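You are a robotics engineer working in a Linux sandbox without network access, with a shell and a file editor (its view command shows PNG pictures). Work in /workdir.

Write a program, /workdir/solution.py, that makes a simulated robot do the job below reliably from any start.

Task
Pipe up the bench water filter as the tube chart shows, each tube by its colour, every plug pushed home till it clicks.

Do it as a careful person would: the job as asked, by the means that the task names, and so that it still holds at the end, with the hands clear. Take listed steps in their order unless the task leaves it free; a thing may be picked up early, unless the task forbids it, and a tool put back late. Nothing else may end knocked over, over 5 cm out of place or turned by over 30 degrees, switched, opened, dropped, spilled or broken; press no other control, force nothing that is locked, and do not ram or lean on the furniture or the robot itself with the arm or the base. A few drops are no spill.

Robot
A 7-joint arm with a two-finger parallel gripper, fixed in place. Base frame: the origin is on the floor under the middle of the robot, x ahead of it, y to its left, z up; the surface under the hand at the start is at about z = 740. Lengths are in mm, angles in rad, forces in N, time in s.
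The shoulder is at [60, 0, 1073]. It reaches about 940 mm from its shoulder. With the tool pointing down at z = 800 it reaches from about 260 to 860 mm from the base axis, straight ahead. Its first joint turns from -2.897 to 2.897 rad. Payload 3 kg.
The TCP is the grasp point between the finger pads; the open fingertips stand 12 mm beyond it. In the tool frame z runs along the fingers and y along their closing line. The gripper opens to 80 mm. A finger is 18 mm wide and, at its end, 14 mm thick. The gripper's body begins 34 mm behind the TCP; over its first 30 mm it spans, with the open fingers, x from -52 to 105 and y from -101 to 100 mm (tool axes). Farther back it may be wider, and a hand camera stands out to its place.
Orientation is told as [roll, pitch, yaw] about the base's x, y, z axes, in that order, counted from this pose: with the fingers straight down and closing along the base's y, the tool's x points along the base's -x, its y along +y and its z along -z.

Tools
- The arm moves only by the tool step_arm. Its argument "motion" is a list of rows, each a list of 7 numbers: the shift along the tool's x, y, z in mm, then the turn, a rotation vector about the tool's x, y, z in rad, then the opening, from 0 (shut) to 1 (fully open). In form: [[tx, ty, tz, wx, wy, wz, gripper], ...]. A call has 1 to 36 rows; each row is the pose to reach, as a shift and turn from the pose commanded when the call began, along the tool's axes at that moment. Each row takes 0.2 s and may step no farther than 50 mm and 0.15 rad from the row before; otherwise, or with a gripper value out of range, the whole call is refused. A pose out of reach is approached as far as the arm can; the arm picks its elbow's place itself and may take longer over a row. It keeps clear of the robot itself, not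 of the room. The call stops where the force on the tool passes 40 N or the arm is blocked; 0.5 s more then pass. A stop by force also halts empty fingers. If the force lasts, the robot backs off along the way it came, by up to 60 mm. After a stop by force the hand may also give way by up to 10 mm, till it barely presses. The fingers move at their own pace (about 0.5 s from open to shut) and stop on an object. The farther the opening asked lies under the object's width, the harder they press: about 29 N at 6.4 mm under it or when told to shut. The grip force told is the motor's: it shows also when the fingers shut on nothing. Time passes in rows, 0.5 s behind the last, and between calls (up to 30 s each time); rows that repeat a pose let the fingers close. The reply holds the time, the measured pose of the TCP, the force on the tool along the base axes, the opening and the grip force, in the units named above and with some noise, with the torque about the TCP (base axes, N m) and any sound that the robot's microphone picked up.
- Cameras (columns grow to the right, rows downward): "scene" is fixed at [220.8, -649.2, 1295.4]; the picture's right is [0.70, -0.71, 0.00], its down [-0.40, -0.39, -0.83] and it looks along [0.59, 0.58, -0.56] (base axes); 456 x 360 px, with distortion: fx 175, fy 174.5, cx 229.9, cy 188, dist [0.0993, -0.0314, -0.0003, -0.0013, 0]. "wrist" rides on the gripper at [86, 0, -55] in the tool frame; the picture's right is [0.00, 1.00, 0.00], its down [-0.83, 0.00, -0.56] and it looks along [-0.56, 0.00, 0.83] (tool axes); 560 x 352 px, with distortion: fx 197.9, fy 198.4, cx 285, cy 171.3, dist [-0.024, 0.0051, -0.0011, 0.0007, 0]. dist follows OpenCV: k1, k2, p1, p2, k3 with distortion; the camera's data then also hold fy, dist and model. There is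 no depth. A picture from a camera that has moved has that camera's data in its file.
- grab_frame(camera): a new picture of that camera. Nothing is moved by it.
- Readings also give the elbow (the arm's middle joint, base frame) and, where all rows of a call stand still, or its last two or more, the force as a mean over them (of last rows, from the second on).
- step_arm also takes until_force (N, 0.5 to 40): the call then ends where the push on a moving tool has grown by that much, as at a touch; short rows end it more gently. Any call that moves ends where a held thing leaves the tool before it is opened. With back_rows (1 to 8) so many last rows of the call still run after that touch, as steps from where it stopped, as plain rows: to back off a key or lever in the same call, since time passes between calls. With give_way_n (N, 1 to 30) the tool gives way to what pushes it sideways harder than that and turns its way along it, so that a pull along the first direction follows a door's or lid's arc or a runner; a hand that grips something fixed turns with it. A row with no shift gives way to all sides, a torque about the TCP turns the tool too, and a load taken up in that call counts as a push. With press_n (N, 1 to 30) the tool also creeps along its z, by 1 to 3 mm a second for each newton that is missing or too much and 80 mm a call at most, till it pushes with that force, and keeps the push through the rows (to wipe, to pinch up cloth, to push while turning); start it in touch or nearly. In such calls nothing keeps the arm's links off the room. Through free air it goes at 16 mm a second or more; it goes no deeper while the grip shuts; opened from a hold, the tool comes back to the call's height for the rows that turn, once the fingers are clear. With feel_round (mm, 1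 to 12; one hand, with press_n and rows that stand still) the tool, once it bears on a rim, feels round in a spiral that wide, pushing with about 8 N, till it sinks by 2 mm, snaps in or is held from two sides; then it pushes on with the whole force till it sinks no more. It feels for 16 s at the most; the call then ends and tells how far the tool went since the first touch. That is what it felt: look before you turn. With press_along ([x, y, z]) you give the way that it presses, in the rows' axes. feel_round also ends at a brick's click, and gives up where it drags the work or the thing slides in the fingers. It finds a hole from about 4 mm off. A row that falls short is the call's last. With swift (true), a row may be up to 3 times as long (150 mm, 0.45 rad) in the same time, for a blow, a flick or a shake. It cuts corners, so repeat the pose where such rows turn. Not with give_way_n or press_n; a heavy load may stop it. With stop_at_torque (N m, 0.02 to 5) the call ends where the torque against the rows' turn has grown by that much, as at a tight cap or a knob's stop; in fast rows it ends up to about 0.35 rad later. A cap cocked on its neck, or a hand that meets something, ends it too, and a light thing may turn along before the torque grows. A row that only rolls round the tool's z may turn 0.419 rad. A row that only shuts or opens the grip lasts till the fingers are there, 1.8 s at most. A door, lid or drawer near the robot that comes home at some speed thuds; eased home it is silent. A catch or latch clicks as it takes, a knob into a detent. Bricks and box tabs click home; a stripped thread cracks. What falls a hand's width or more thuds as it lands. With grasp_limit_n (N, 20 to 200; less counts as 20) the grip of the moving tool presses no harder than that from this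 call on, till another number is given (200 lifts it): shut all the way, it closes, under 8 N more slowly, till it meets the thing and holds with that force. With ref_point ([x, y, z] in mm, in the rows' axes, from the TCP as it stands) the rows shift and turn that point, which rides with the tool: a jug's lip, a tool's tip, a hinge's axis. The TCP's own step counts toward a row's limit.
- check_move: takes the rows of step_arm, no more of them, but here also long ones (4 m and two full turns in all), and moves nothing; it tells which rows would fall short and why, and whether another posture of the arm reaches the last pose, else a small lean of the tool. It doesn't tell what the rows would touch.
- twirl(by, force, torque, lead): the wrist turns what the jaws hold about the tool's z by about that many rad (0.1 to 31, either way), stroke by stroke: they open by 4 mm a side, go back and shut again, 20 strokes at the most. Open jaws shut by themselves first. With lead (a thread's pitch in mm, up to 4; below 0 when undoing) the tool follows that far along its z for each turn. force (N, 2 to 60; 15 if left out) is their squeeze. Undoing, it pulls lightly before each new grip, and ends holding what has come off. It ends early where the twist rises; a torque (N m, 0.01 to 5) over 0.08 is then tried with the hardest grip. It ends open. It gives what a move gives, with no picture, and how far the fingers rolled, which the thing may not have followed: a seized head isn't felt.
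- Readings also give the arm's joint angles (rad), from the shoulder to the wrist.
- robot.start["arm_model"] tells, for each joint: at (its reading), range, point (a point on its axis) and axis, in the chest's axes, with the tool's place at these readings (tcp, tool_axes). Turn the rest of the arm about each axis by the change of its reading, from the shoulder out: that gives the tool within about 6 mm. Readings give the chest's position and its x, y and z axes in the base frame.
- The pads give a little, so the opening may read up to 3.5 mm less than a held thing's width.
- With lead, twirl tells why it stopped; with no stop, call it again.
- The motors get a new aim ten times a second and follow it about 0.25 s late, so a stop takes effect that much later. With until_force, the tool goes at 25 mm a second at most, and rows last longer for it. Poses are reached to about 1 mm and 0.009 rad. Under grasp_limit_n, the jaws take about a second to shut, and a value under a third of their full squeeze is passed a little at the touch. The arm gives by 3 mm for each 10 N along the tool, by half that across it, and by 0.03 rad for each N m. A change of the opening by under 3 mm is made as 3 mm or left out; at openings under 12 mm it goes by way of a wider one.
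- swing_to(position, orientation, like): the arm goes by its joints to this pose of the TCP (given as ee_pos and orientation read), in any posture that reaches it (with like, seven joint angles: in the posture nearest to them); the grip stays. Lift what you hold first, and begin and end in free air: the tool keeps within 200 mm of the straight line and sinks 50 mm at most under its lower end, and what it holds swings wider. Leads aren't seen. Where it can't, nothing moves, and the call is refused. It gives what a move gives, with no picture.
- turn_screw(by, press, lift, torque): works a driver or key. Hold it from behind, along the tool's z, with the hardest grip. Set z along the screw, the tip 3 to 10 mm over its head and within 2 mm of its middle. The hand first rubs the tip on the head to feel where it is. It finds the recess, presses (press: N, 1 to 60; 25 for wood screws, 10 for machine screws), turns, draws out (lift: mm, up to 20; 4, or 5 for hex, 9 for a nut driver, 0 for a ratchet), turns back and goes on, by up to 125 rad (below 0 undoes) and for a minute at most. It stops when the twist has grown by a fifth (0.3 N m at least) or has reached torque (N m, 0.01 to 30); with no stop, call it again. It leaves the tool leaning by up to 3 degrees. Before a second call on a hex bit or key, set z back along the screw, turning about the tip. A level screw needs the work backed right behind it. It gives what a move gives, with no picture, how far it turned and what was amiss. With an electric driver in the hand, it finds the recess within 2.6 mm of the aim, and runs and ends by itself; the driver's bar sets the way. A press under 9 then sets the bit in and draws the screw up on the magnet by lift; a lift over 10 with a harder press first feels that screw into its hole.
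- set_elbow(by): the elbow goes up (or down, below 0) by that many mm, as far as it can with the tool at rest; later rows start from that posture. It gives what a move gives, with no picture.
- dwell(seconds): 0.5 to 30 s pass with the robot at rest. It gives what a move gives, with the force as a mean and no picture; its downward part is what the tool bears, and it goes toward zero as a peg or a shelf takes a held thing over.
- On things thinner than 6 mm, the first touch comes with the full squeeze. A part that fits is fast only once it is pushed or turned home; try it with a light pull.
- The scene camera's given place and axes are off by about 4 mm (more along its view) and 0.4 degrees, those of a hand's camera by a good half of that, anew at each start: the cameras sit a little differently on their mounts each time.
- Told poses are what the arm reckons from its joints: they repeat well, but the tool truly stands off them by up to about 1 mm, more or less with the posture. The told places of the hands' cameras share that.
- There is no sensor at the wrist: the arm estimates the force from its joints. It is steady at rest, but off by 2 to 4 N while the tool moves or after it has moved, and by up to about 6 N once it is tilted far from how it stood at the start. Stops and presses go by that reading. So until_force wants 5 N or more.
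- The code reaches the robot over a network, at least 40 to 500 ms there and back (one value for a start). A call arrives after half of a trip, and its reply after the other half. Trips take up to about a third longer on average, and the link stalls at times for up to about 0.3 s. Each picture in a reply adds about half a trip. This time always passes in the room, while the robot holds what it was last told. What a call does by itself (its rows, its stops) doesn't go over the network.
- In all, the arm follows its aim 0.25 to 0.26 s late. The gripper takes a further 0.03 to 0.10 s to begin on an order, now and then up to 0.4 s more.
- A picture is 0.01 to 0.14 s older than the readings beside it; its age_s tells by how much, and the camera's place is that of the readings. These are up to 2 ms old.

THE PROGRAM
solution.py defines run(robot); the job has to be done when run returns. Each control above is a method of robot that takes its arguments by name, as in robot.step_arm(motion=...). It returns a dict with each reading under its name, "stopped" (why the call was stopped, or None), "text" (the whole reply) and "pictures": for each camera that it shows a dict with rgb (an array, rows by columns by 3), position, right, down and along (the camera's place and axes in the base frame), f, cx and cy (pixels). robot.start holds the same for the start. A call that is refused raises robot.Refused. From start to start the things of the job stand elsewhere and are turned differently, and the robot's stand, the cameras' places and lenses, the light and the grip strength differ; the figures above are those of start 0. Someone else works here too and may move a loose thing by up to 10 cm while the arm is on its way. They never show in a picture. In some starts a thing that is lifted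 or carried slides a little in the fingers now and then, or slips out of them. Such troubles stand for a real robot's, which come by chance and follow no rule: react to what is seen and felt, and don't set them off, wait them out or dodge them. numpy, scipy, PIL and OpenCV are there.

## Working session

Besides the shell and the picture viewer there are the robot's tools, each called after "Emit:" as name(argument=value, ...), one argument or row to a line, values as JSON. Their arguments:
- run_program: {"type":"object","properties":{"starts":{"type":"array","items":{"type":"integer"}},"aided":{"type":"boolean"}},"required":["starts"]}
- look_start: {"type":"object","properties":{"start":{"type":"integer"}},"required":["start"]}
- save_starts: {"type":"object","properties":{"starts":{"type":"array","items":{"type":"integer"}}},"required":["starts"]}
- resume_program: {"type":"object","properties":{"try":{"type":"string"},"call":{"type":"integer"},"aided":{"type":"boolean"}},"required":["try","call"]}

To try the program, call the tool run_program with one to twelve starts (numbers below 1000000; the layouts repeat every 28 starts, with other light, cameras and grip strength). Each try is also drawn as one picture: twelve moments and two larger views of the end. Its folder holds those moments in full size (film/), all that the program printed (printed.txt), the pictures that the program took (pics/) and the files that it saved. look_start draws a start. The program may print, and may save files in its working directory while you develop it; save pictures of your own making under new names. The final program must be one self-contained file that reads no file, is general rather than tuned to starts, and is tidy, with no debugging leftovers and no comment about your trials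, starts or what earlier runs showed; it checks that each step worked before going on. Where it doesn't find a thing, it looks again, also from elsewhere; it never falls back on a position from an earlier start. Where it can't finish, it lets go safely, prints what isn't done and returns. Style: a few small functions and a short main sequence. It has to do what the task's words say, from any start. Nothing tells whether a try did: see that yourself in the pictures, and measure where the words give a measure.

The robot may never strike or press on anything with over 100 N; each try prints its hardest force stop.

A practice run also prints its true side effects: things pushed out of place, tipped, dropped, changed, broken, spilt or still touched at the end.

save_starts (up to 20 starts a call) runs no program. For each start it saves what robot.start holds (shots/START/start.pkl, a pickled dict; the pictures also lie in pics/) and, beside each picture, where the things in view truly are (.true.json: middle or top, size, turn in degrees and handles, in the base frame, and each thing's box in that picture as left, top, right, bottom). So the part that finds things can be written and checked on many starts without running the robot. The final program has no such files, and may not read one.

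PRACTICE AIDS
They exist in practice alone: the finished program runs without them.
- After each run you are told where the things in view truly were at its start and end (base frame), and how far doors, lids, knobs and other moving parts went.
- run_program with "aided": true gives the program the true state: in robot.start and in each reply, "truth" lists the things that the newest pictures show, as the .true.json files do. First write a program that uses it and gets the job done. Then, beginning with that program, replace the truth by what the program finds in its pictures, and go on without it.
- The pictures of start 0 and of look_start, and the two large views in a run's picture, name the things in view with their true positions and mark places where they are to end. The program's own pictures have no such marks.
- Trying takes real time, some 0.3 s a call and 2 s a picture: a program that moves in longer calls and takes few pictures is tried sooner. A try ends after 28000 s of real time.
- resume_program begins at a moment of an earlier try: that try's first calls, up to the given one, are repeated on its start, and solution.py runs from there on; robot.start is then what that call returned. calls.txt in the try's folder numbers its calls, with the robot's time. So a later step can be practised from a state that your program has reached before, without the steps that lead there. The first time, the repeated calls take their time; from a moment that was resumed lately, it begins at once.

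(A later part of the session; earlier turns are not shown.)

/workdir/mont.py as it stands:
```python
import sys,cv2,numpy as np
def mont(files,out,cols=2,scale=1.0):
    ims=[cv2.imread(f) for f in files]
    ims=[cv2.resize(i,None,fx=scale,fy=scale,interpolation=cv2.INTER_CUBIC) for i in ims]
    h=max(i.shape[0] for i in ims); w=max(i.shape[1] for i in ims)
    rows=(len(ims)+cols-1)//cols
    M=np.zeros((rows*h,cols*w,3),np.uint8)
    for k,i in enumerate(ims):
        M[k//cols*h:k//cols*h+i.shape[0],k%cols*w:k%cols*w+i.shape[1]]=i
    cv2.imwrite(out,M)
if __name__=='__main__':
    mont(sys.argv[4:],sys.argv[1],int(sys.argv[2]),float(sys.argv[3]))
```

View /workdir/tmp/a.png

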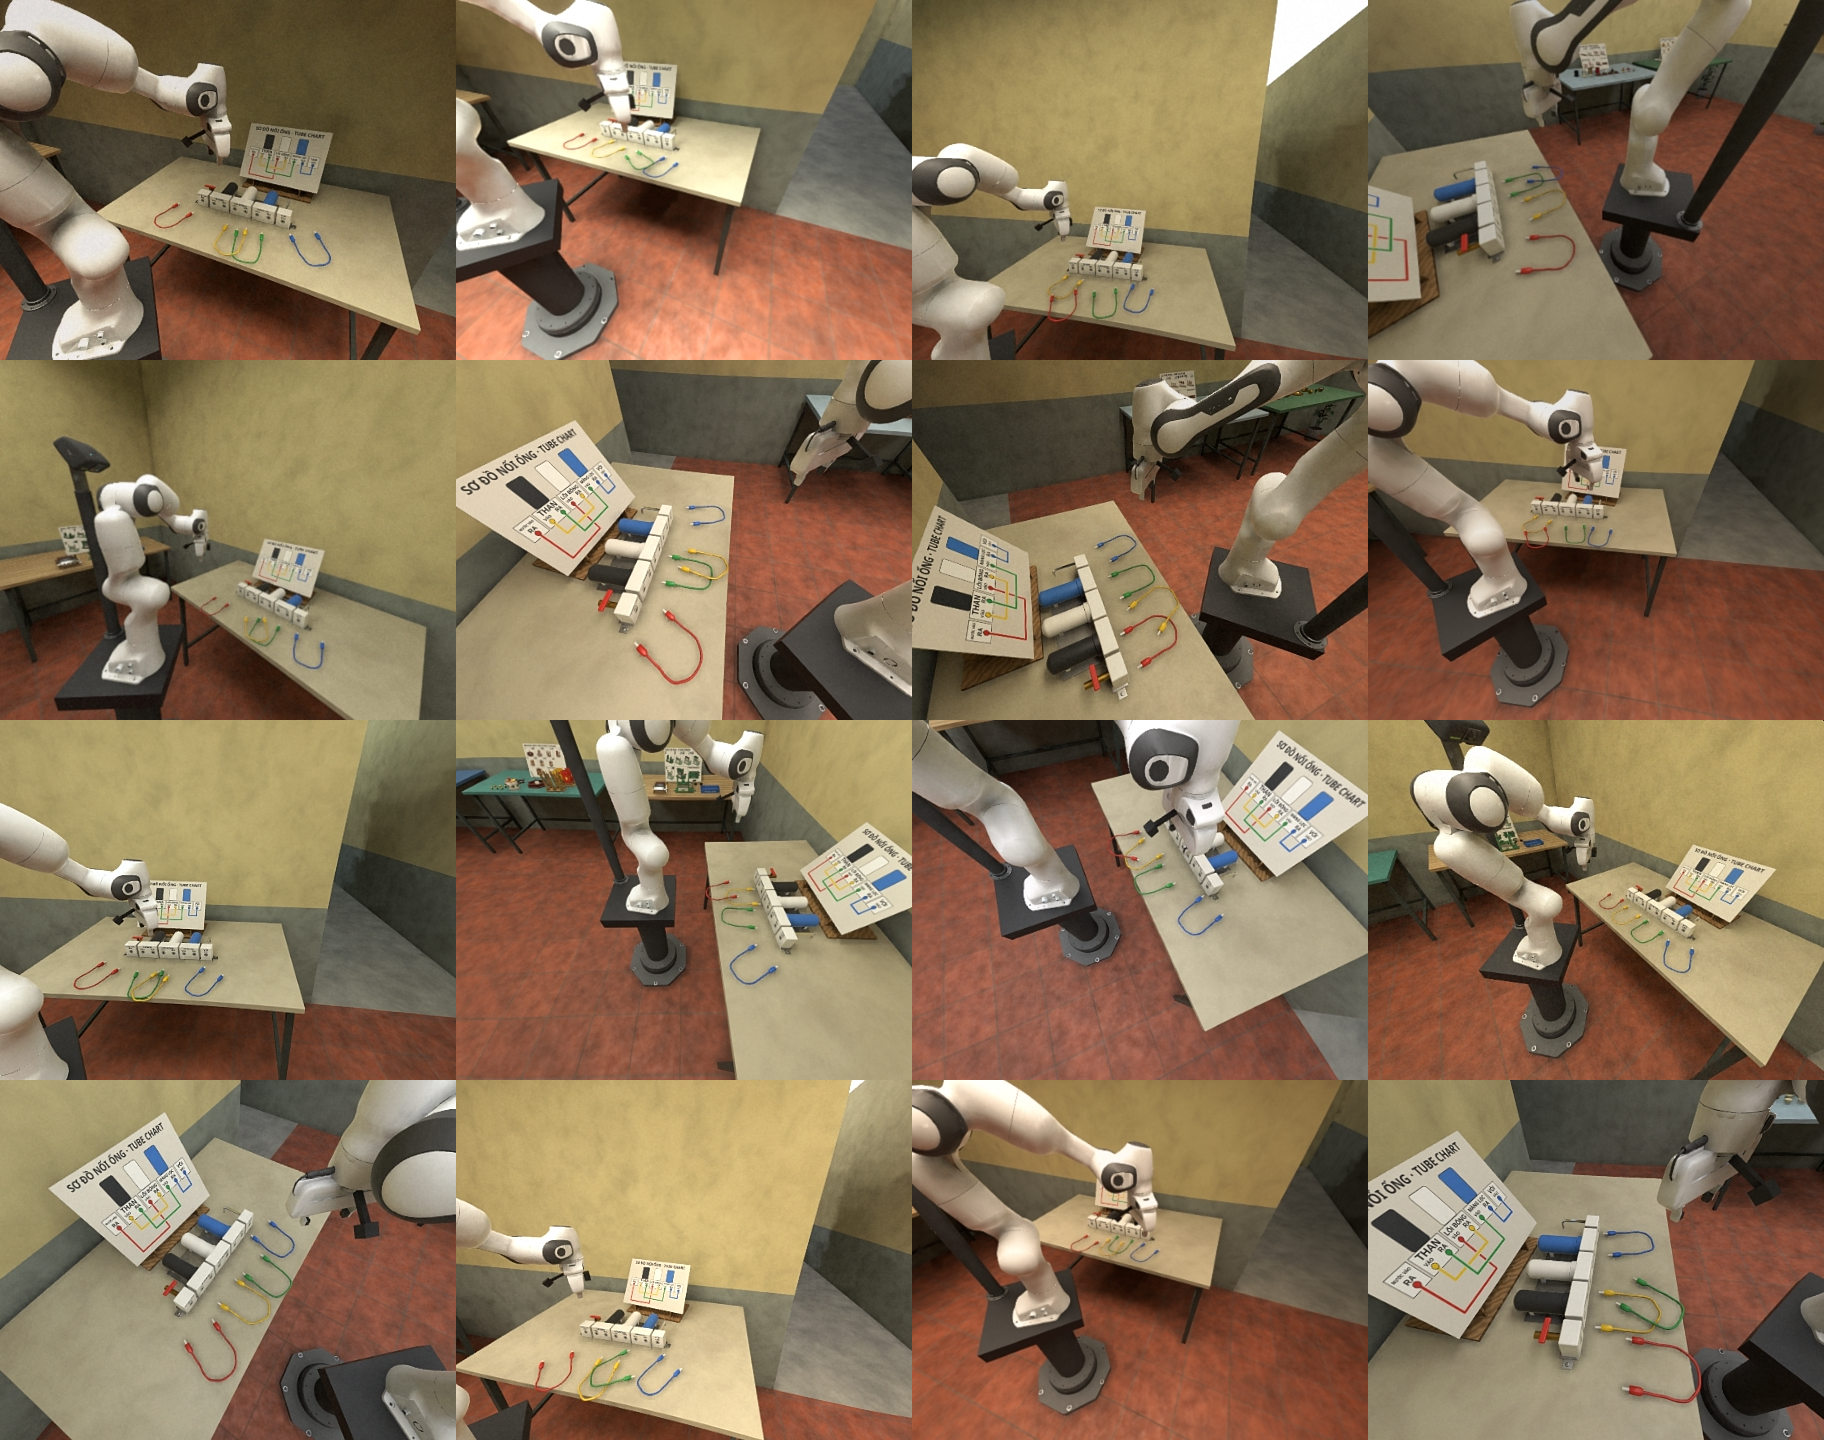

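```bash
cd /workdir; cat > base.py <<'E'
import numpy as np, cv2, pickle
from scipy.spatial.transform import Rotation as Rot
R0=np.diag([-1.,1.,-1.])
def tool_R(rpy): return Rot.from_euler('xyz',rpy).as_matrix()@R0
class Arm:
    def __init__(s,robot):
        s.r=robot; s.last=robot.start
        s.p=np.array(s.last['ee_pos'],float); s.R=tool_R(s.last['orientation']); s.g=1.0
        s.log=[]
    def go(s,p=None,R=None,g=None,step=40,turn=0.13,hold=0,**kw):
        p=s.p if p is None else np.array(p,float); R=s.R if R is None else R
        g=s.g if g is None else g
        d=s.R.T@(p-s.p); w=Rot.from_matrix(s.R.T@R).as_rotvec()
        n=int(max(1,np.ceil(np.linalg.norm(d)/step),np.ceil(np.linalg.norm(w)/turn)))
        rows=[list(d*k/n)+list(w*k/n)+[g] for k in range(1,n+1)]
        rows+= [rows[-1]]*hold
        o=s.r.step_arm(motion=[[float(x) for x in r] for r in rows],**kw)
        s.last=o; s.g=g
        if o['stopped']: s.p=np.array(o['ee_pos'],float); s.R=tool_R(o['orientation'])
        else: s.p=p; s.R=R
        s.log.append(o)
        return o
    def pic(s,c='wrist'):
        o=s.r.grab_frame(camera=c); s.log.append(o); return o['pictures'][c]
E
cat base.py > solution.py; cat >> solution.py <<'E'
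def run(robot):
    a=Arm(robot)
    for p,rpy in [([500,40,950],[0,0,0]),([560,40,880],[0,0,0]),([600,120,850],[0,0,0]),([600,0,850],[0,0,0]),([600,-120,850],[0,0,0]),([560,20,900],[0,-0.5,0]),([680,20,950],[0,-0.5,0]),([579,179,800],[0,0,0]),([579,179,760],[0,0,0]),([579,179,900],[0,0,0]),([600,-250,900],[0,0,1.2])]:
        o=a.go(p,tool_R(rpy)); print(o['text'], list(o.keys()), list(o['pictures'].keys()))
        a.pic()
    print(a.log[-1]['text'],a.log[-1].keys())
    pickle.dump(a.log,open('log.pkl','wb'))
E
```

```text
(no output)
```

Emit:
run_program(
  starts=[0],
  aided=true,
)

```text
start 0: the program ran to its end; ended at 16 s after 22 calls; force stops 1, the hardest at 178 N; side effects: none; picture: runs/004_start0/film.png
truly, at the start (base frame, mm): red tube middle [405.0, 173.0, 746.0]; red tube plug middle [486.0, 243.0, 748.0], turned -80.0 degrees; red tube plug middle [508.0, 144.0, 749.0], turned -75.0 degrees; yellow tube middle [485.0, 123.0, 744.0]; yellow tube plug middle [579.0, 179.0, 748.0], turned -89.0 degrees; yellow tube plug middle [580.0, 69.0, 748.0], turned -89.0 degrees; green tube middle [415.0, -6.0, 744.0]; green tube plug middle [523.0, 16.0, 748.0], turned -109.0 degrees; green tube plug middle [487.0, -89.0, 748.0], turned -109.0 degrees; blue tube middle [419.0, -336.0, 744.0]; blue tube plug middle [491.0, -253.0, 748.0], turned -71.0 degrees; blue tube plug middle [526.0, -358.0, 748.0], turned -71.0 degrees
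truly, at the end (base frame, mm): red tube middle [405.0, 173.0, 746.0]; red tube plug middle [486.0, 243.0, 748.0], turned -80.0 degrees; red tube plug middle [508.0, 144.0, 749.0], turned -75.0 degrees; yellow tube middle [485.0, 123.0, 744.0]; yellow tube plug middle [579.0, 179.0, 748.0], turned -89.0 degrees; yellow tube plug middle [580.0, 69.0, 748.0], turned -89.0 degrees; green tube middle [415.0, -6.0, 744.0]; green tube plug middle [523.0, 16.0, 748.0], turned -109.0 degrees; green tube plug middle [487.0, -89.0, 748.0], turned -109.0 degrees; blue tube middle [419.0, -336.0, 744.0]; blue tube plug middle [491.0, -253.0, 748.0], turned -71.0 degrees; blue tube plug middle [526.0, -358.0, 748.0], turned -71.0 degrees; tube chart middle [931.0, 17.0, 903.0], turned -90.0 degrees
s', 'orientation', 'ft_force', 'torque', 'width', 'grip_force', 'joint angles', 'elbow', "joints allow a turn about the tool's z of", 'chest position', 'chest axes', 'truth', 'pictures'] []
t: 12.0
ee_pos: [578.2, 179.2, 774.8]
orientation: [0.0, -0.005, 0.0]
ft_force: [1.0, -1.4, -0.4]
torque: [0.22, 0.18, 0.01]
width: 80.0
grip_force: 0.1
joint angles: [0.452, 0.543, -0.105, 2.197, 0.133, 0.403, 0.239]
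elbow: [274.1, 94.0, 1300.9]
joints allow a turn about the tool's z of: [2.443, -4.712]
chest position: [-0.1, -0.1, 1073.1]
chest axes: [[1.0, 0.0, 0.0002], [0.0, 1.0, 0.0001], [-0.0002, -0.0001, 1.0]]
stops so far: 1, the hardest at 178 N
stopped in row 1: the force on the tool passed its limit at 178 N (the readings are from after the stop); the commanded pose is now the measured one ['stopped', 'text', 't', 'ee_pos', 'orientation', 'ft_force', 'torque', 'width', 'grip_force', 'joint angles', 'elbow', "joints allow a turn about the tool's z of", 'chest position', 'chest axes', 'stops so far', 'stopped in row 1', 'truth', 'pictures'] []
t: 13.5
ee_pos: [580.6, 179.5, 899.8]
orientation: [0.0, 0.012, 0.0]
ft_force: [0.2, -0.5, 0.4]
torque: [0.09, 0.04, -0.05]
width: 80.0
grip_force: 0.0
joint angles: [0.475, 0.264, -0.145, 2.208, 0.066, 0.684, 0.284]
elbow: [208.9, 63.0, 1357.0]
joints allow a turn about the tool's z of: [1.92, -4.538]
chest position: [0.2, 0.0, 1073.1]
chest axes: [[1.0, 0.0, -0.0001], [0.0, 1.0, 0.0], [0.0001, 0.0, 1.0]]
stops so far: 1, the hardest at 178 N ['stopped', 'text', 't', 'ee_pos', 'orientation', 'ft_force', 'torque', 'width', 'grip_force', 'joint angles', 'elbow', "joints allow a turn about the tool's z of", 'chest position', 'chest axes', 'stops so far', 'truth', 'pictures'] []
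t: 16.3
ee_pos: [602.6, -250.0, 899.4]
orientation: [0.014, 0.002, 1.208]
ft_force: [1.2, 0.1, -0.6]
torque: [-0.1, 0.17, -0.1]
width: 80.0
grip_force: 0.1
joint angles: [-0.241, 0.384, -0.197, 2.026, 0.105, 0.754, -1.709]
elbow: [244.1, -62.0, 1336.0]
joints allow a turn about the tool's z of: [4.363, -2.094]
chest position: [0.1, 0.0, 1073.1]
chest axes: [[1.0, -0.0001, 0.0], [0.0001, 1.0, 0.0], [0.0, 0.0, 1.0]]
stops so far: 1, the hardest at 178 N ['stopped', 'text', 't', 'ee_pos', 'orientation', 'ft_force', 'torque', 'width', 'grip_force', 'joint angles', 'elbow', "joints allow a turn about the tool's z of", 'chest position', 'chest axes', 'stops so far', 'truth', 'pictures'] []
taken dict_keys(['stopped', 'text', 'taken', 'truth', 'pictures'])
```

```bash
cd /workdir; ls runs/004_start0 runs/004_start0/*/; cat runs/004_start0/calls.txt; python3 mont.py tmp/b.png 3 1.1 runs/004_start0/pics/*wrist.png; grep -E "ee_pos|orient|ft_force" runs/004_start0/printed.txt | cut -c1-80
```

```text
runs/004_start0:
calls.txt
film
film.png
log.pkl
pics
printed.txt
solution.py

runs/004_start0/film/:
00_0s.png
01_0s.png
02_6s.png
03_6s.png
04_6s.png
05_11s.png
06_11s.png
07_16s.png
08_16s.png
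09_16s.png
10_16s.png
11_16s.png

runs/004_start0/pics/:
000_scene.json
000_scene.png
000_wrist.json
000_wrist.png
002_wrist.json
002_wrist.png
004_wrist.json
004_wrist.png
006_wrist.json
006_wrist.png
008_wrist.json
008_wrist.png
011_wrist.json
011_wrist.png
013_wrist.json
013_wrist.png
015_wrist.json
015_wrist.png
018_wrist.json
018_wrist.png
020_wrist.json
020_wrist.png
022_wrist.json
022_wrist.png
025_wrist.json
025_wrist.png
1 0.9 s step_arm
2 1.0 s grab_frame
3 2.2 s step_arm
4 2.2 s grab_frame
5 3.4 s step_arm
6 3.4 s grab_frame
7 4.6 s step_arm
8 4.7 s grab_frame
9 5.8 s step_arm
10 5.9 s grab_frame
11 7.6 s step_arm
12 7.6 s grab_frame
13 9.0 s step_arm
14 9.0 s grab_frame
15 11.0 s step_arm
16 11.1 s grab_frame
17 12.0 s step_arm
18 12.1 s grab_frame
19 13.5 s step_arm
20 13.5 s grab_frame
21 16.3 s step_arm
22 16.3 s grab_frame
ee_pos: [499.7, 40.1, 949.2]
orientation: [0.0, 0.002, 0.002]
ft_force: [0.8, -0.8, 0.5]
chest axes: [[1.0, 0.0, 0.0], [0.0, 1.0, 0.0], [0.0, 0.0, 1.0]] ['stopped', 'tex
ee_pos: [559.8, 39.9, 879.6]
orientation: [0.0, 0.002, 0.002]
ft_force: [-0.5, -2.0, 0.6]
chest axes: [[1.0, 0.0, 0.0001], [0.0, 1.0, 0.0], [-0.0001, 0.0, 1.0]] ['stopped
ee_pos: [599.6, 120.2, 849.4]
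orientation: [-0.002, 0.002, 0.002]
ft_force: [0.2, -0.8, 0.4]
chest axes: [[1.0, 0.0, 0.0], [0.0, 1.0, 0.0], [0.0, 0.0, 1.0]] ['stopped', 'tex
ee_pos: [599.5, -0.7, 850.1]
orientation: [0.004, 0.0, 0.003]
ft_force: [1.5, -0.4, 0.3]
chest axes: [[1.0, 0.0, 0.0], [0.0, 1.0, 0.0], [0.0, 0.0, 1.0]] ['stopped', 'tex
ee_pos: [600.1, -119.7, 850.0]
orientation: [0.004, 0.002, 0.003]
ft_force: [1.1, 1.0, -0.5]
chest axes: [[1.0, 0.0, 0.0], [0.0, 1.0, 0.0], [0.0, 0.0, 1.0]] ['stopped', 'tex
ee_pos: [559.4, 19.6, 900.5]
orientation: [0.002, -0.501, -0.002]
ft_force: [-0.2, 0.6, 1.3]
chest axes: [[1.0, 0.0, 0.0001], [0.0, 1.0, 0.0], [-0.0001, 0.0, 1.0]] ['stopped
ee_pos: [680.8, 20.0, 950.2]
orientation: [0.002, -0.497, -0.002]
ft_force: [-0.1, -1.3, 0.3]
chest axes: [[1.0, 0.0, 0.0001], [0.0, 1.0, 0.0], [-0.0001, 0.0, 1.0]] ['stopped
ee_pos: [578.4, 178.5, 799.6]
orientation: [-0.002, 0.002, 0.002]
ft_force: [1.4, -0.3, -0.1]
chest axes: [[1.0, 0.0, 0.0001], [0.0, 1.0, 0.0], [-0.0001, 0.0, 1.0]] ['stopped
ee_pos: [578.2, 179.2, 774.8]
orientation: [0.0, -0.005, 0.0]
ft_force: [1.0, -1.4, -0.4]
stopped in row 1: the force on the tool passed its limit at 178 N (the readings 
ee_pos: [580.6, 179.5, 899.8]
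orientation: [0.0, 0.012, 0.0]
ft_force: [0.2, -0.5, 0.4]
stops so far: 1, the hardest at 178 N ['stopped', 'text', 't', 'ee_pos', 'orient
ee_pos: [602.6, -250.0, 899.4]
orientation: [0.014, 0.002, 1.208]
ft_force: [1.2, 0.1, -0.6]
stops so far: 1, the hardest at 178 N ['stopped', 'text', 't', 'ee_pos', 'orient
```

View /workdir/runs/004_start0/film.png

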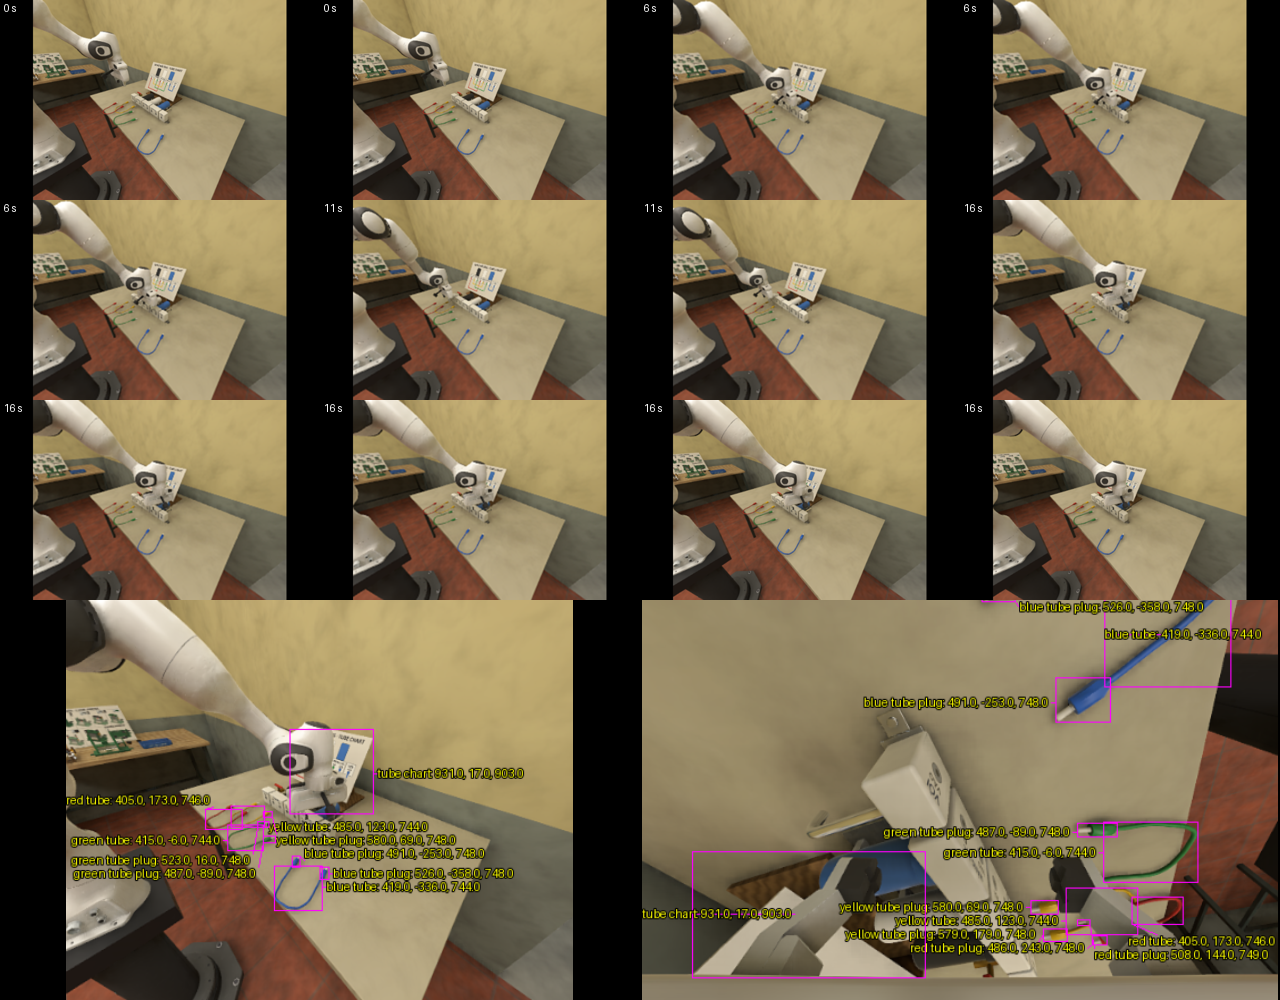

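View /workdir/tmp/b.png

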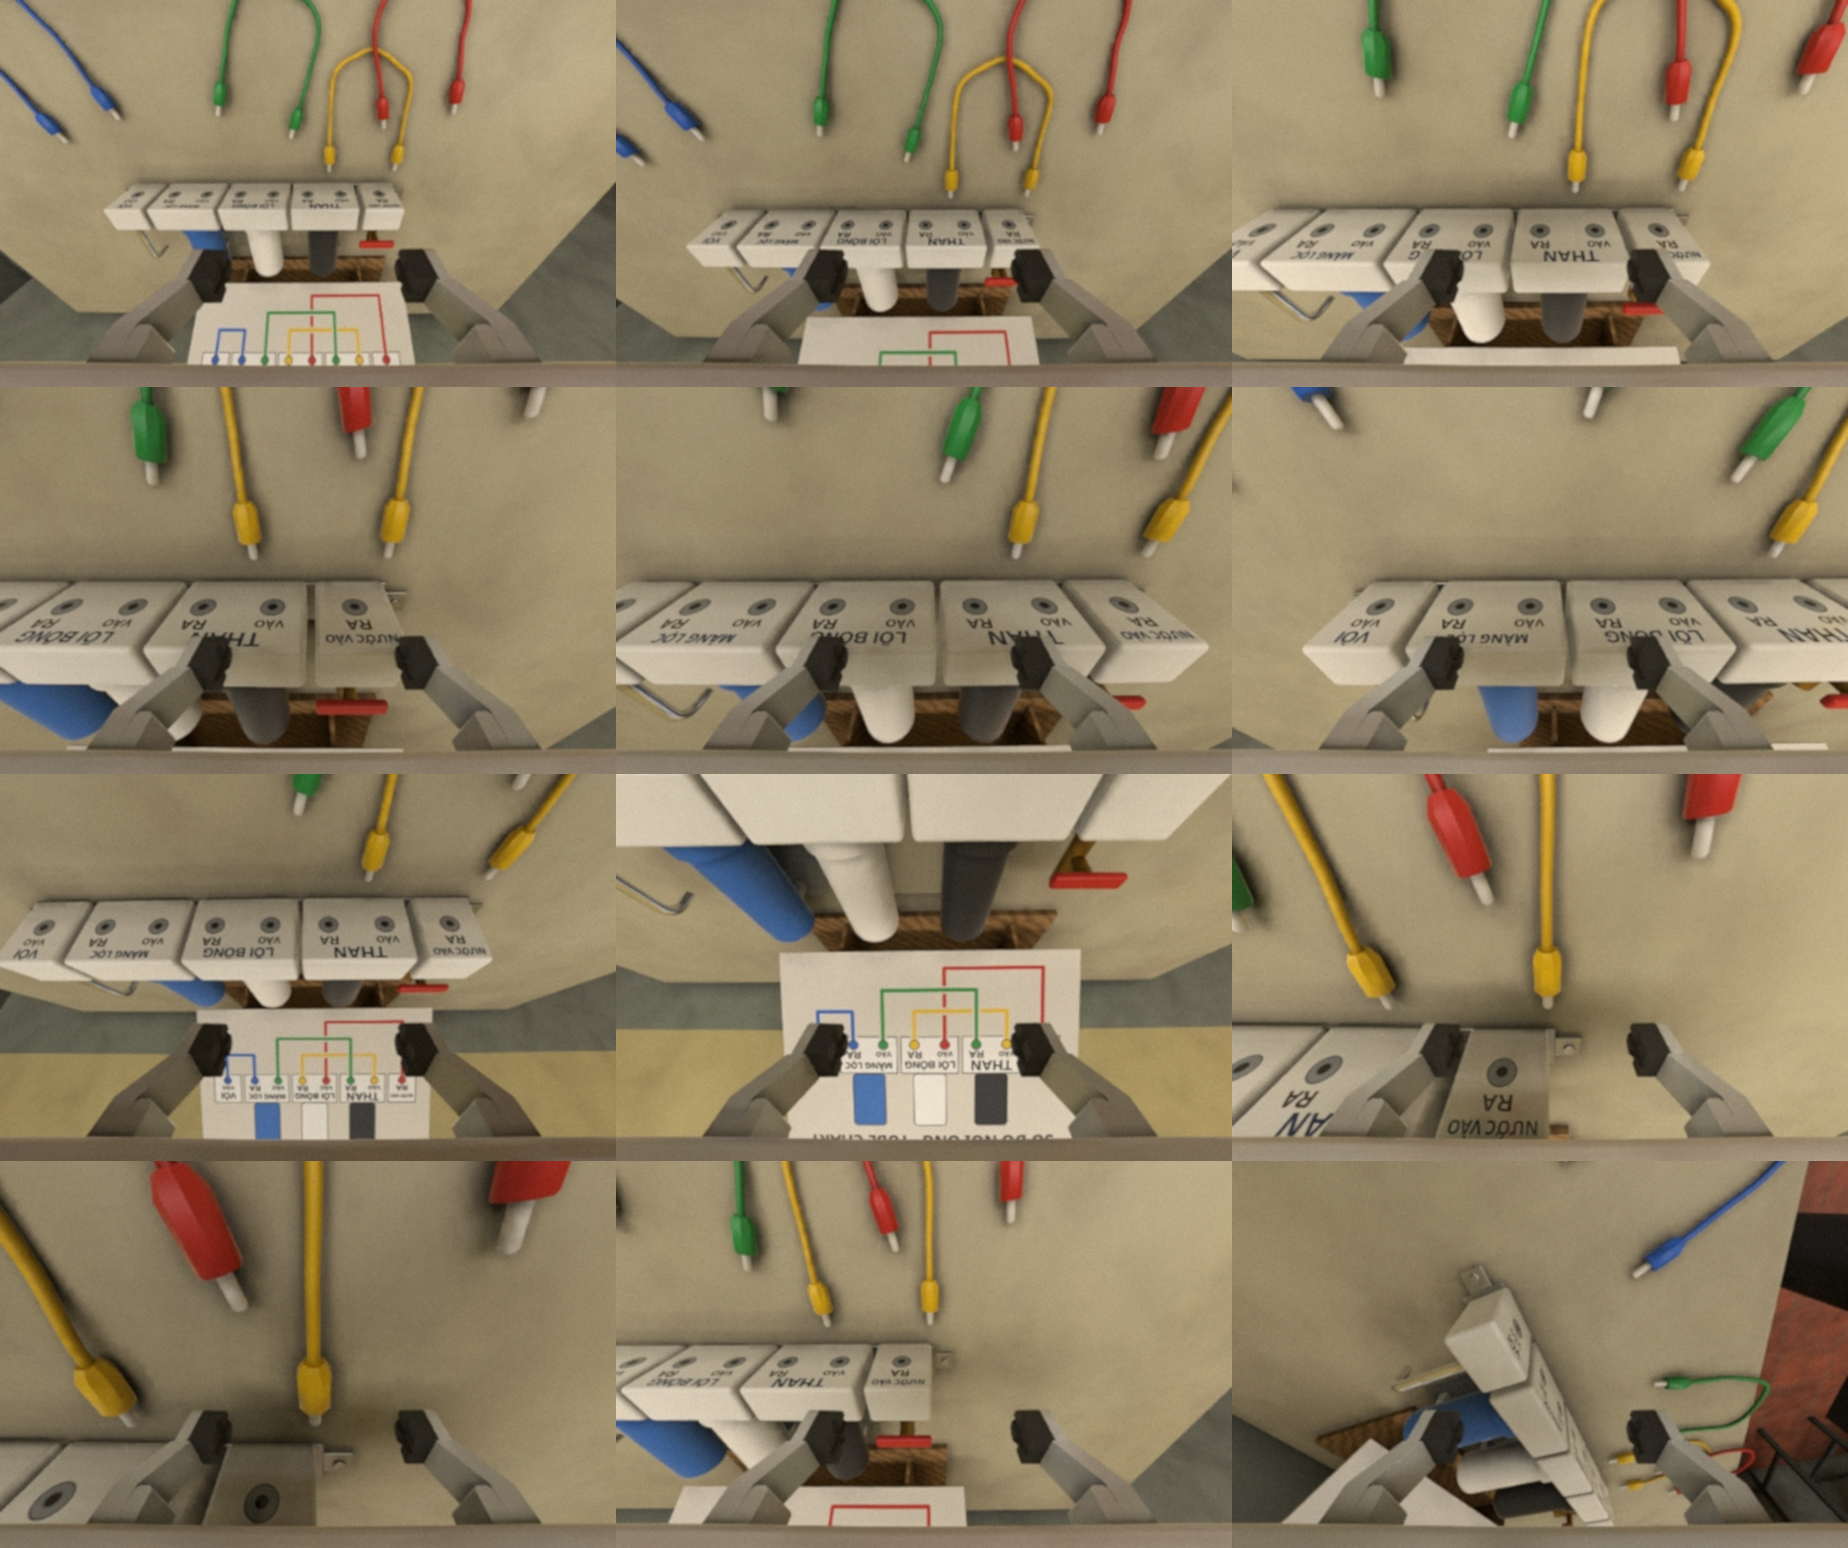

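```bash
cd /workdir; cat > cam.py <<'E'
import numpy as np, cv2, json
def load(path):
    d=json.load(open(path+'.json')); d['rgb']=cv2.imread(path+'.png')[:,:,::-1].copy()
    for k in ['position','right','down','along','dist']: d[k]=np.array(d[k],float)
    return d
def K(p): return np.array([[p['f'],0,p['cx']],[0,p.get('fy',p['f']),p['cy']],[0,0,1.]])
def RR(p): return np.array([p['right'],p['down'],p['along']])
def proj(p,X):
    X=np.asarray(X,float); c=(X-p['position'])@RR(p).T
    x=c[...,0]/c[...,2]; y=c[...,1]/c[...,2]; r2=x*x+y*y
    k1,k2,p1,p2,k3=p['dist']; f=1+k1*r2+k2*r2*r2+k3*r2**3
    return np.stack([p['f']*(x*f+2*p1*x*y+p2*(r2+2*x*x))+p['cx'],p['fy']*(y*f+p1*(r2+2*y*y)+2*p2*x*y)+p['cy']],-1)
def ray(p,uv):
    n=cv2.undistortPoints(np.array(uv,float).reshape(-1,1,2),K(p),p['dist']).reshape(-1,2)
    d=np.c_[n,np.ones(len(n))]@RR(p); return d/np.linalg.norm(d,axis=1,keepdims=True)
def tri(obs):
    A=np.zeros((3,3));b=np.zeros(3)
    for p,uv in obs:
        d=ray(p,uv)[0];M=np.eye(3)-np.outer(d,d);A+=M;b+=M@p['position']
    X=np.linalg.solve(A,b); return X,[np.round(proj(p,X)-uv,1) for p,uv in obs]
def onplane(p,uv,n,c):
    d=ray(p,uv); t=(c-p['position']@n)/(d@n); return p['position']+d*t[:,None]
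E
python3 - <<'E'
from cam import *
P=[load(f'runs/004_start0/pics/{i:03d}_wrist') for i in [0,2,4,6,8,11,13,15,18,20,22,25]]
def at(k,x,y): return (P[k],np.array([(x-616*(k%3))/1.1,(y-387*(k//3))/1.1])-0.05)
print('p1',tri([at(3,354,607),at(4,1118,606),at(6,449,923),at(8,1501,1071),at(9,261,1502),at(10,901,1361)]))
print('p2',tri([at(3,272,607),at(4,1044,606),at(6,385,923),at(8,1324,1069),at(9,52,1501),at(10,839,1361)]))
print('p3',tri([at(3,202,607),at(4,974,606),at(6,328,924),at(5,1741,605)]))
print('p4',tri([at(3,132,607),at(4,902,606),at(6,270,924),at(5,1672,605)]))
print('p5',tri([at(3,66,607),at(4,832,606),at(6,214,925),at(5,1602,605)]))
print('p6',tri([at(4,761,606),at(6,158,926),at(5,1529,606)]))
print('p7',tri([at(4,694,606),at(6,104,926),at(5,1458,606)]))
print('p8',tri([at(4,625,606),at(6,43,926),at(5,1380,606)]))
print('top front corner', tri([at(4,1208,647),at(6,492,958),at(10,930,1389)]))
print('top back corner', tri([at(4,1168,684),at(6,465,977),at(10,930,1420)]))
print('bottom front corner', tri([at(4,1130,580),at(6,464,897),at(10,932,1344)]))
print('top front corner R', tri([at(5,1303,649),at(2,1232-2,262),at(1,687,249)][::2]))
E
python3 - <<'E'
import cv2
a=cv2.imread('/workdir/runs/004_start0/pics/020_wrist.png');b=cv2.imread('/workdir/runs/004_start0/pics/015_wrist.png')
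cv2.imwrite('/workdir/tmp/a.png',cv2.resize(cv2.vconcat([a,b[::-1,::-1]]),None,fx=2.5,fy=2.5,interpolation=cv2.INTER_CUBIC))
E
```

```text
p1 (array([626.88509648, 151.70166416, 778.5985631 ]), [array([-1.1, -0.1]), array([ 2.6, -0.6]), array([-0.9,  0.7]), array([ 1. , -0.5]), array([ 0.1, -2. ]), array([-0.3,  0.8])])
p2 (array([603.34608701,  82.27266312, 796.6641006 ]), [array([-17.1,  -8.1]), array([ 9.9, -7.9]), array([2. , 0.8]), array([31. ,  7.6]), array([28.9, 18.6]), array([-18.4,  -7.5])])
p3 (array([626.55964603,  34.93667461, 779.43018375]), [array([ 0.1, -0.5]), array([-0.1,  0.2]), array([0.1, 0.2]), array([0. , 0.1])])
p4 (array([626.40734377, -20.56291406, 779.66663754]), [array([-0.2, -1. ]), array([-0.1,  0.1]), array([0.4, 0.3]), array([-0.3,  0.4])])
p5 (array([627.14730497, -74.99944153, 779.41032063]), [array([-0.6, -1.2]), array([0. , 0.3]), array([ 0.6, -0.2]), array([-0.3,  1. ])])
p6 (array([ 627.14544626, -131.01225124,  779.83612987]), [array([-0.2,  0.3]), array([-0.2, -0.6]), array([0.2, 0.4])])
p7 (array([ 628.24605477, -186.48168596,  778.93602576]), [array([-0.3,  0. ]), array([-0. , -0.4]), array([0.1, 0.5])])
p8 (array([ 631.83268002, -252.16524346,  775.61720098]), [array([-3.4,  0. ]), array([ 2.3, -0.7]), array([-0.2,  0.5])])
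top front corner (array([627.72154198, 181.45548393, 816.83914503]), [array([-0.7, -1.2]), array([-0. ,  0.8]), array([0.1, 0.1])])
top back corner (array([669.20792621, 181.57691808, 817.48356603]), [array([ 0.3, -2.1]), array([-0.8,  0.7]), array([0.2, 0.7])])
bottom front corner (array([627.42050521, 183.06716934, 743.58156864]), [array([-3.4,  0.2]), array([3.3, 0.2]), array([-0.6, -0. ])])
top front corner R (array([ 700.94266907, -369.59365997,  765.21274902]), [array([ 0.3, -0.1]), array([-0.2,  0. ])])
```

View /workdir/tmp/a.png

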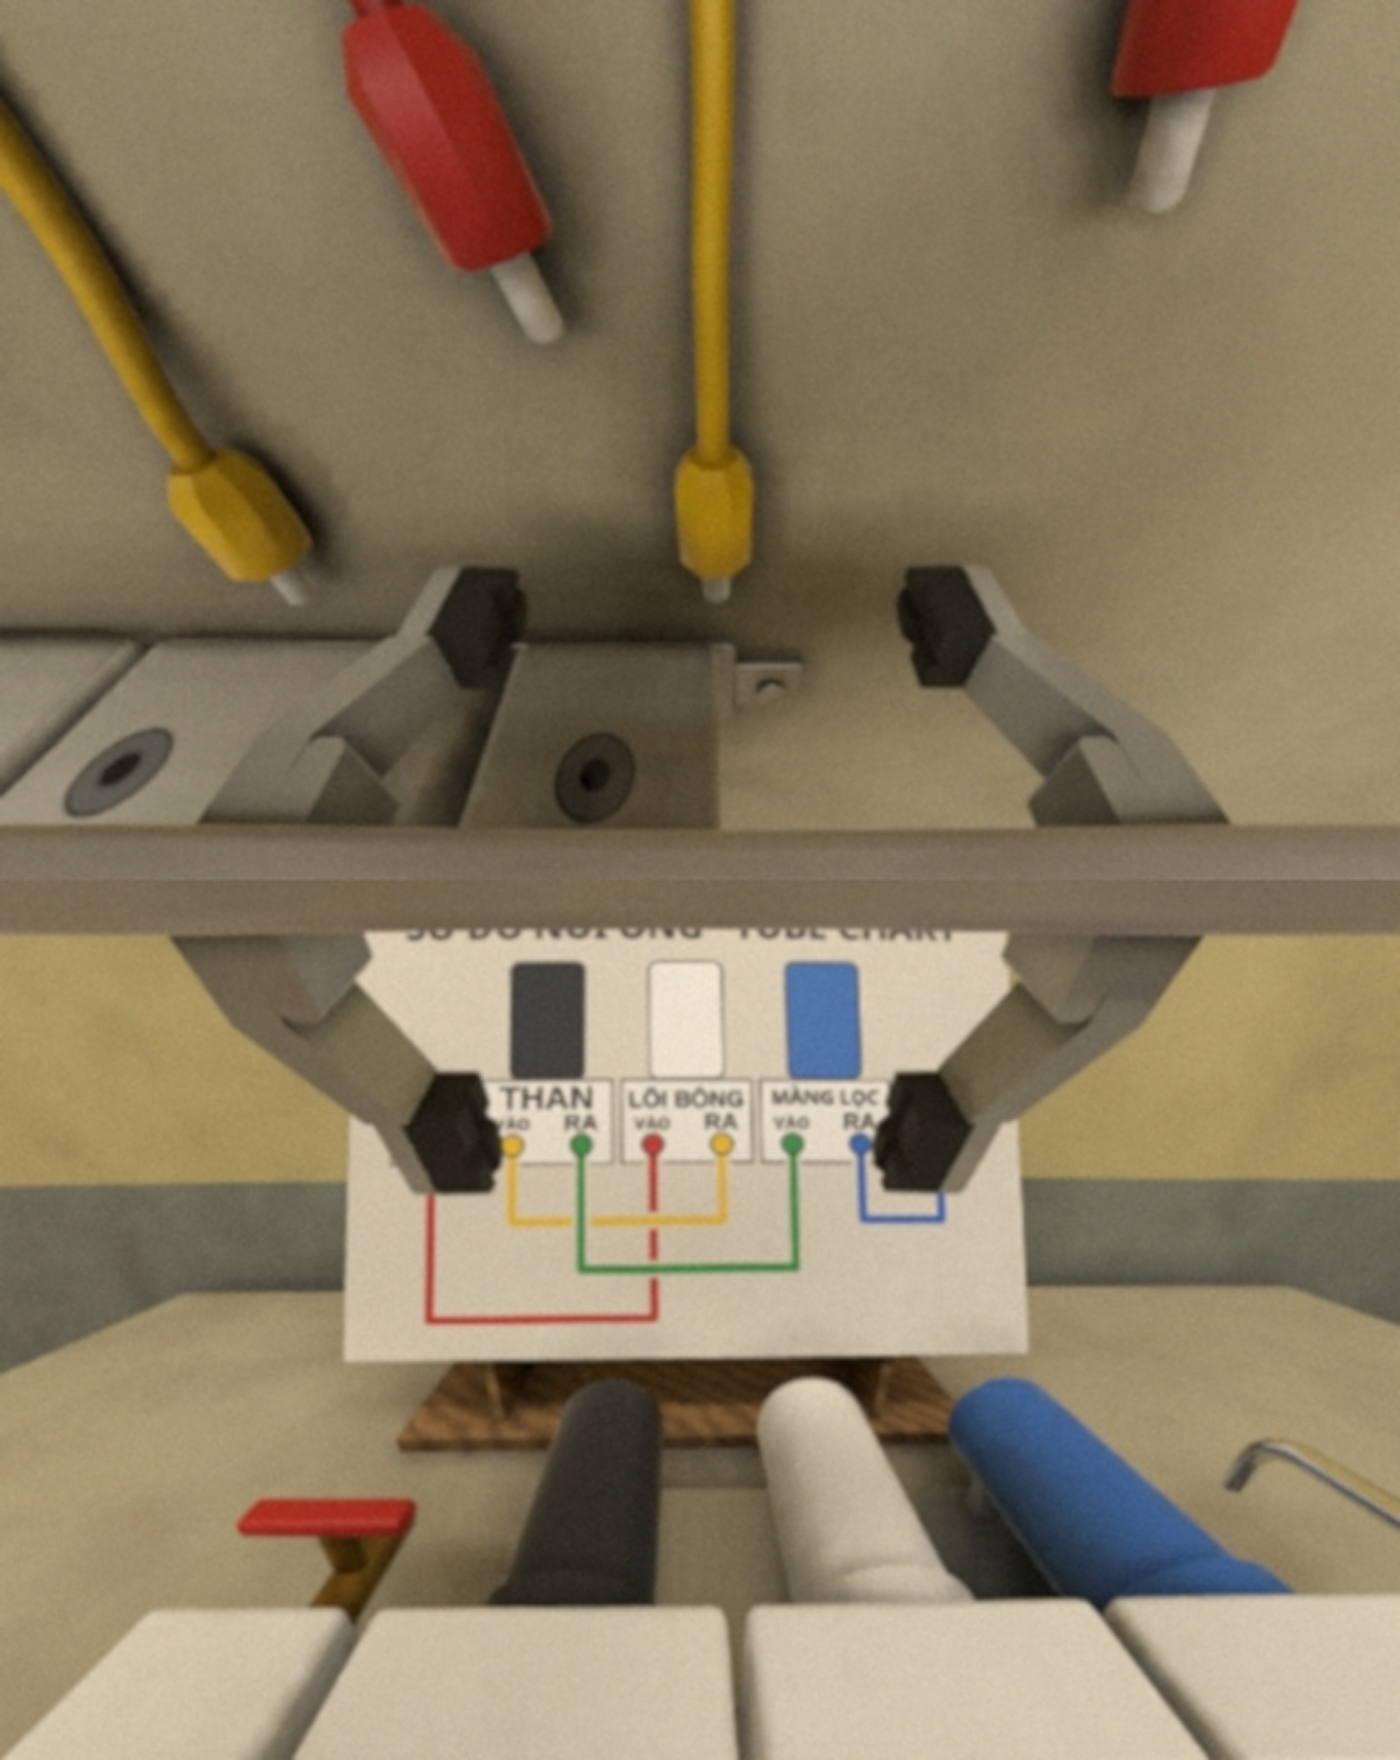

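```bash
cd /workdir; cat > base.py <<'E'
import numpy as np, cv2, pickle
from scipy.spatial.transform import Rotation as Rot
R0=np.diag([-1.,1.,-1.])
def tool_R(rpy): return Rot.from_euler('xyz',rpy).as_matrix()@R0
def hand(yaw,tilt): return tool_R([0,-tilt,yaw])
class Arm:
    def __init__(s,robot):
        s.r=robot; s.take(robot.start); s.g=1.0 if robot.start['width']>70 else 0.0
        s.log=[]
    def take(s,o):
        s.last=o; s.p=np.array(o['ee_pos'],float); s.R=tool_R(o['orientation'])
    def go(s,p=None,R=None,g=None,step=40,turn=0.13,hold=0,tag='',**kw):
        p=s.p if p is None else np.array(p,float); R=s.R if R is None else R
        g=s.g if g is None else g
        d=s.R.T@(p-s.p); w=Rot.from_matrix(s.R.T@R).as_rotvec()
        n=int(max(1,np.ceil(np.linalg.norm(d)/step),np.ceil(np.linalg.norm(w)/turn)))
        rows=[list(d*k/n)+list(w*k/n)+[g] for k in range(1,n+1)]
        rows+= [rows[-1]]*hold
        o=s.r.step_arm(motion=[[float(x) for x in r] for r in rows],**kw)
        s.take(o); s.g=g
        s.log.append(o)
        std=['stopped', 'text', 't', 'ee_pos', 'orientation', 'ft_force', 'torque', 'width', 'grip_force', 'joint angles', 'elbow', "joints allow a turn about the tool's z of", 'chest position', 'chest axes','truth','pictures','stops so far']
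        print(tag,o['t'],o['ee_pos'],o['orientation'],'F',o['ft_force'],'T',o['torque'],'w',o['width'],o['grip_force'],o['stopped'],{k:v for k,v in o.items() if k not in std})
        return o
    def pic(s,c='wrist'):
        o=s.r.grab_frame(camera=c); s.log.append(o); s.truth=o.get('truth'); return o['pictures'][c]
def plugs(a,col):
    t=a.truth['things'] if isinstance(a.truth,dict) else a.truth
    return [x for x in t if x['name']==col+' tube plug']
E
cat base.py > solution.py; cat >> solution.py <<'E'
def run(robot):
    a=Arm(robot)
    print(robot.start['truth'].keys() if isinstance(robot.start['truth'],dict) else robot.start['truth'][:2])
    T=np.radians(15); yaw=np.radians(-19)
    R=hand(yaw,T); d=np.array([np.cos(yaw),np.sin(yaw),0])
    c=np.array([523,16,748.])-10*d
    a.go(c+[0,0,60],R,g=0.42); a.pic()
    a.go(c+[0,0,20],R); a.pic()
    a.go(c+[0,0,0],R,until_force=6,step=2,tag='touch')
    a.go(a.p+[0,0,1.5],R,tag='up'); a.pic()
    a.go(g=0,hold=3,tag='close'); a.pic(); zg=a.p[2]-748
    print(plugs(a,'green'))
    a.go(a.p+[0,0,45],R,step=15,tag='lift'); a.pic(); print(plugs(a,'green'))
    R=hand(0,T)
    a.go([580,35.3,779.6+zg],R,step=20); a.go([580,35.3,779.6+zg],R); a.pic(); print(plugs(a,'green'))
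    a.go([590,35.3,779.6+zg],R,step=2,until_force=8,tag='near'); a.pic(); print(plugs(a,'green'))
    for k in range(14):
        o=a.go(a.p+[2,0,0],R,step=2,hold=2,tag='push')
        if k%3==2: a.pic(); print(plugs(a,'green'))
        if o['stopped']: break
    print(o['text'])
    a.pic(); print(plugs(a,'green'))
    a.go(g=0.42,tag='open')
    a.go(a.p+[-10,0,60],step=15); a.pic();print(plugs(a,'green'))
    a.go([540,0,880],hand(0,0.2),g=1); a.pic(); a.pic('scene')
    pickle.dump(a.log,open('log.pkl','wb'))
E
```

```text
(no output)
```

Emit:
run_program(
  starts=[0],
  aided=true,
)

```text
start 0: the program ran to its end; ended at 35 s after 41 calls; force stops 0; side effects: none; picture: runs/005_start0/film.png
truly, at the start (base frame, mm): red tube middle [405.0, 173.0, 746.0]; red tube plug middle [486.0, 243.0, 748.0], turned -80.0 degrees; red tube plug middle [508.0, 144.0, 749.0], turned -75.0 degrees; yellow tube middle [485.0, 123.0, 744.0]; yellow tube plug middle [579.0, 179.0, 748.0], turned -89.0 degrees; yellow tube plug middle [580.0, 69.0, 748.0], turned -89.0 degrees; green tube middle [415.0, -6.0, 744.0]; green tube plug middle [523.0, 16.0, 748.0], turned -109.0 degrees; green tube plug middle [487.0, -89.0, 748.0], turned -109.0 degrees; blue tube middle [419.0, -336.0, 744.0]; blue tube plug middle [491.0, -253.0, 748.0], turned -71.0 degrees; blue tube plug middle [526.0, -358.0, 748.0], turned -71.0 degrees
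truly, at the end (base frame, mm): red tube middle [405.0, 173.0, 746.0]; red tube plug middle [508.0, 144.0, 749.0], turned -75.0 degrees; yellow tube middle [485.0, 123.0, 744.0]; yellow tube plug middle [579.0, 179.0, 748.0], turned -89.0 degrees; yellow tube plug middle [580.0, 69.0, 748.0], turned -89.0 degrees; green tube middle [493.0, -7.0, 756.0]; green tube plug middle [621.0, 33.0, 780.0], turned -90.0 degrees; green tube plug middle [518.0, -129.0, 749.0], turned -138.0 degrees; blue tube middle [419.0, -336.0, 744.0]; blue tube plug middle [491.0, -253.0, 748.0], turned -71.0 degrees; blue tube plug middle [526.0, -358.0, 748.0], turned -71.0 degrees; tube chart middle [931.0, 17.0, 903.0], turned -90.0 degrees
758.0]}]
push 25.3 [606.2, 34.6, 787.0] [0.0, -0.26, -0.003] F [-10.9, -1.0, 3.0] T [-0.27, -0.08, -0.24] w 15.2 29.5 None {'mean force': [-10.99, -0.71, 2.93]}
push 26.4 [607.0, 34.5, 786.8] [-0.003, -0.265, 0.002] F [-14.4, -2.8, 3.1] T [-0.21, -0.03, -0.28] w 15.2 28.9 None {'mean force': [-14.19, -2.55, 3.13]}
push 27.6 [609.5, 34.4, 786.9] [-0.005, -0.26, 0.002] F [-12.8, -0.9, 3.0] T [-0.25, 0.01, -0.23] w 15.2 29.0 None {'mean force': [-12.72, -1.07, 2.97]}
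[{'name': 'green tube plug', 'centre': [619.0, 33.0, 780.0], 'size': [16.0, 16.0, 46.0], 'yaw': -90.0, 'tilt': 90, 'foot_top_z': [772.0, 788.0]}, {'name': 'green tube plug', 'centre': [517.0, -129.0, 749.0], 'size': [16.0, 16.0, 46.0], 'yaw': -137.0, 'tilt': 90, 'foot_top_z': [739.0, 758.0]}]
push 28.8 [611.4, 34.4, 787.0] [0.002, -0.258, -0.002] F [-14.9, -2.9, 4.5] T [-0.2, 0.08, -0.16] w 15.2 28.8 None {'mean force': [-14.26, -2.49, 4.03], 'heard': 'snap'}
push 30.0 [611.4, 34.4, 787.0] [0.002, -0.258, -0.002] F [-19.0, -3.0, 5.1] T [-0.2, 0.05, -0.14] w 15.2 29.1 None {'mean force': [-19.14, -3.02, 5.35]}
t: 30.0
ee_pos: [611.4, 34.4, 787.0]
orientation: [0.002, -0.258, -0.002]
ft_force: [-19.0, -3.0, 5.1]
mean force: [-19.14, -3.02, 5.35]
torque: [-0.2, 0.05, -0.14]
width: 15.2
grip_force: 29.1
joint angles: [-0.155, 0.524, 0.124, 2.302, -0.634, 0.077, 0.571]
elbow: [287.9, -25.0, 1305.9]
joints allow a turn about the tool's z of: [2.967, -4.712]
chest position: [-0.4, -0.1, 1073.1]
chest axes: [[1.0, 0.0, 0.0005], [0.0, 1.0, 0.0001], [-0.0005, -0.0001, 1.0]]
[{'name': 'green tube plug', 'centre': [621.0, 33.0, 780.0], 'size': [16.0, 16.0, 46.0], 'yaw': -90.0, 'tilt': 90, 'foot_top_z': [772.0, 788.0]}, {'name': 'green tube plug', 'centre': [518.0, -129.0, 749.0], 'size': [16.0, 16.0, 46.0], 'yaw': -138.0, 'tilt': 90, 'foot_top_z': [739.0, 758.0]}]
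open 31.8 [611.5, 34.4, 787.1] [0.002, -0.258, 0.0] F [0.5, 0.2, 1.0] T [-0.17, 0.03, -0.16] w 33.2 0.1 None {'mean force': [0.39, -0.01, 0.96]}
 33.4 [606.8, 35.1, 847.1] [0.002, -0.271, 0.0] F [0.8, -0.1, 0.2] T [0.06, -0.1, -0.4] w 33.2 0.0 None {}
[{'name': 'green tube plug', 'centre': [621.0, 33.0, 780.0], 'size': [16.0, 16.0, 46.0], 'yaw': -90.0, 'tilt': 90, 'foot_top_z': [772.0, 788.0]}, {'name': 'green tube plug', 'centre': [518.0, -129.0, 749.0], 'size': [16.0, 16.0, 46.0], 'yaw': -138.0, 'tilt': 90, 'foot_top_z': [739.0, 758.0]}]
 34.8 [540.1, -0.5, 879.1] [0.004, -0.201, -0.001] F [0.7, -0.5, 0.8] T [0.0, 0.04, -0.09] w 79.8 0.0 None {}
```

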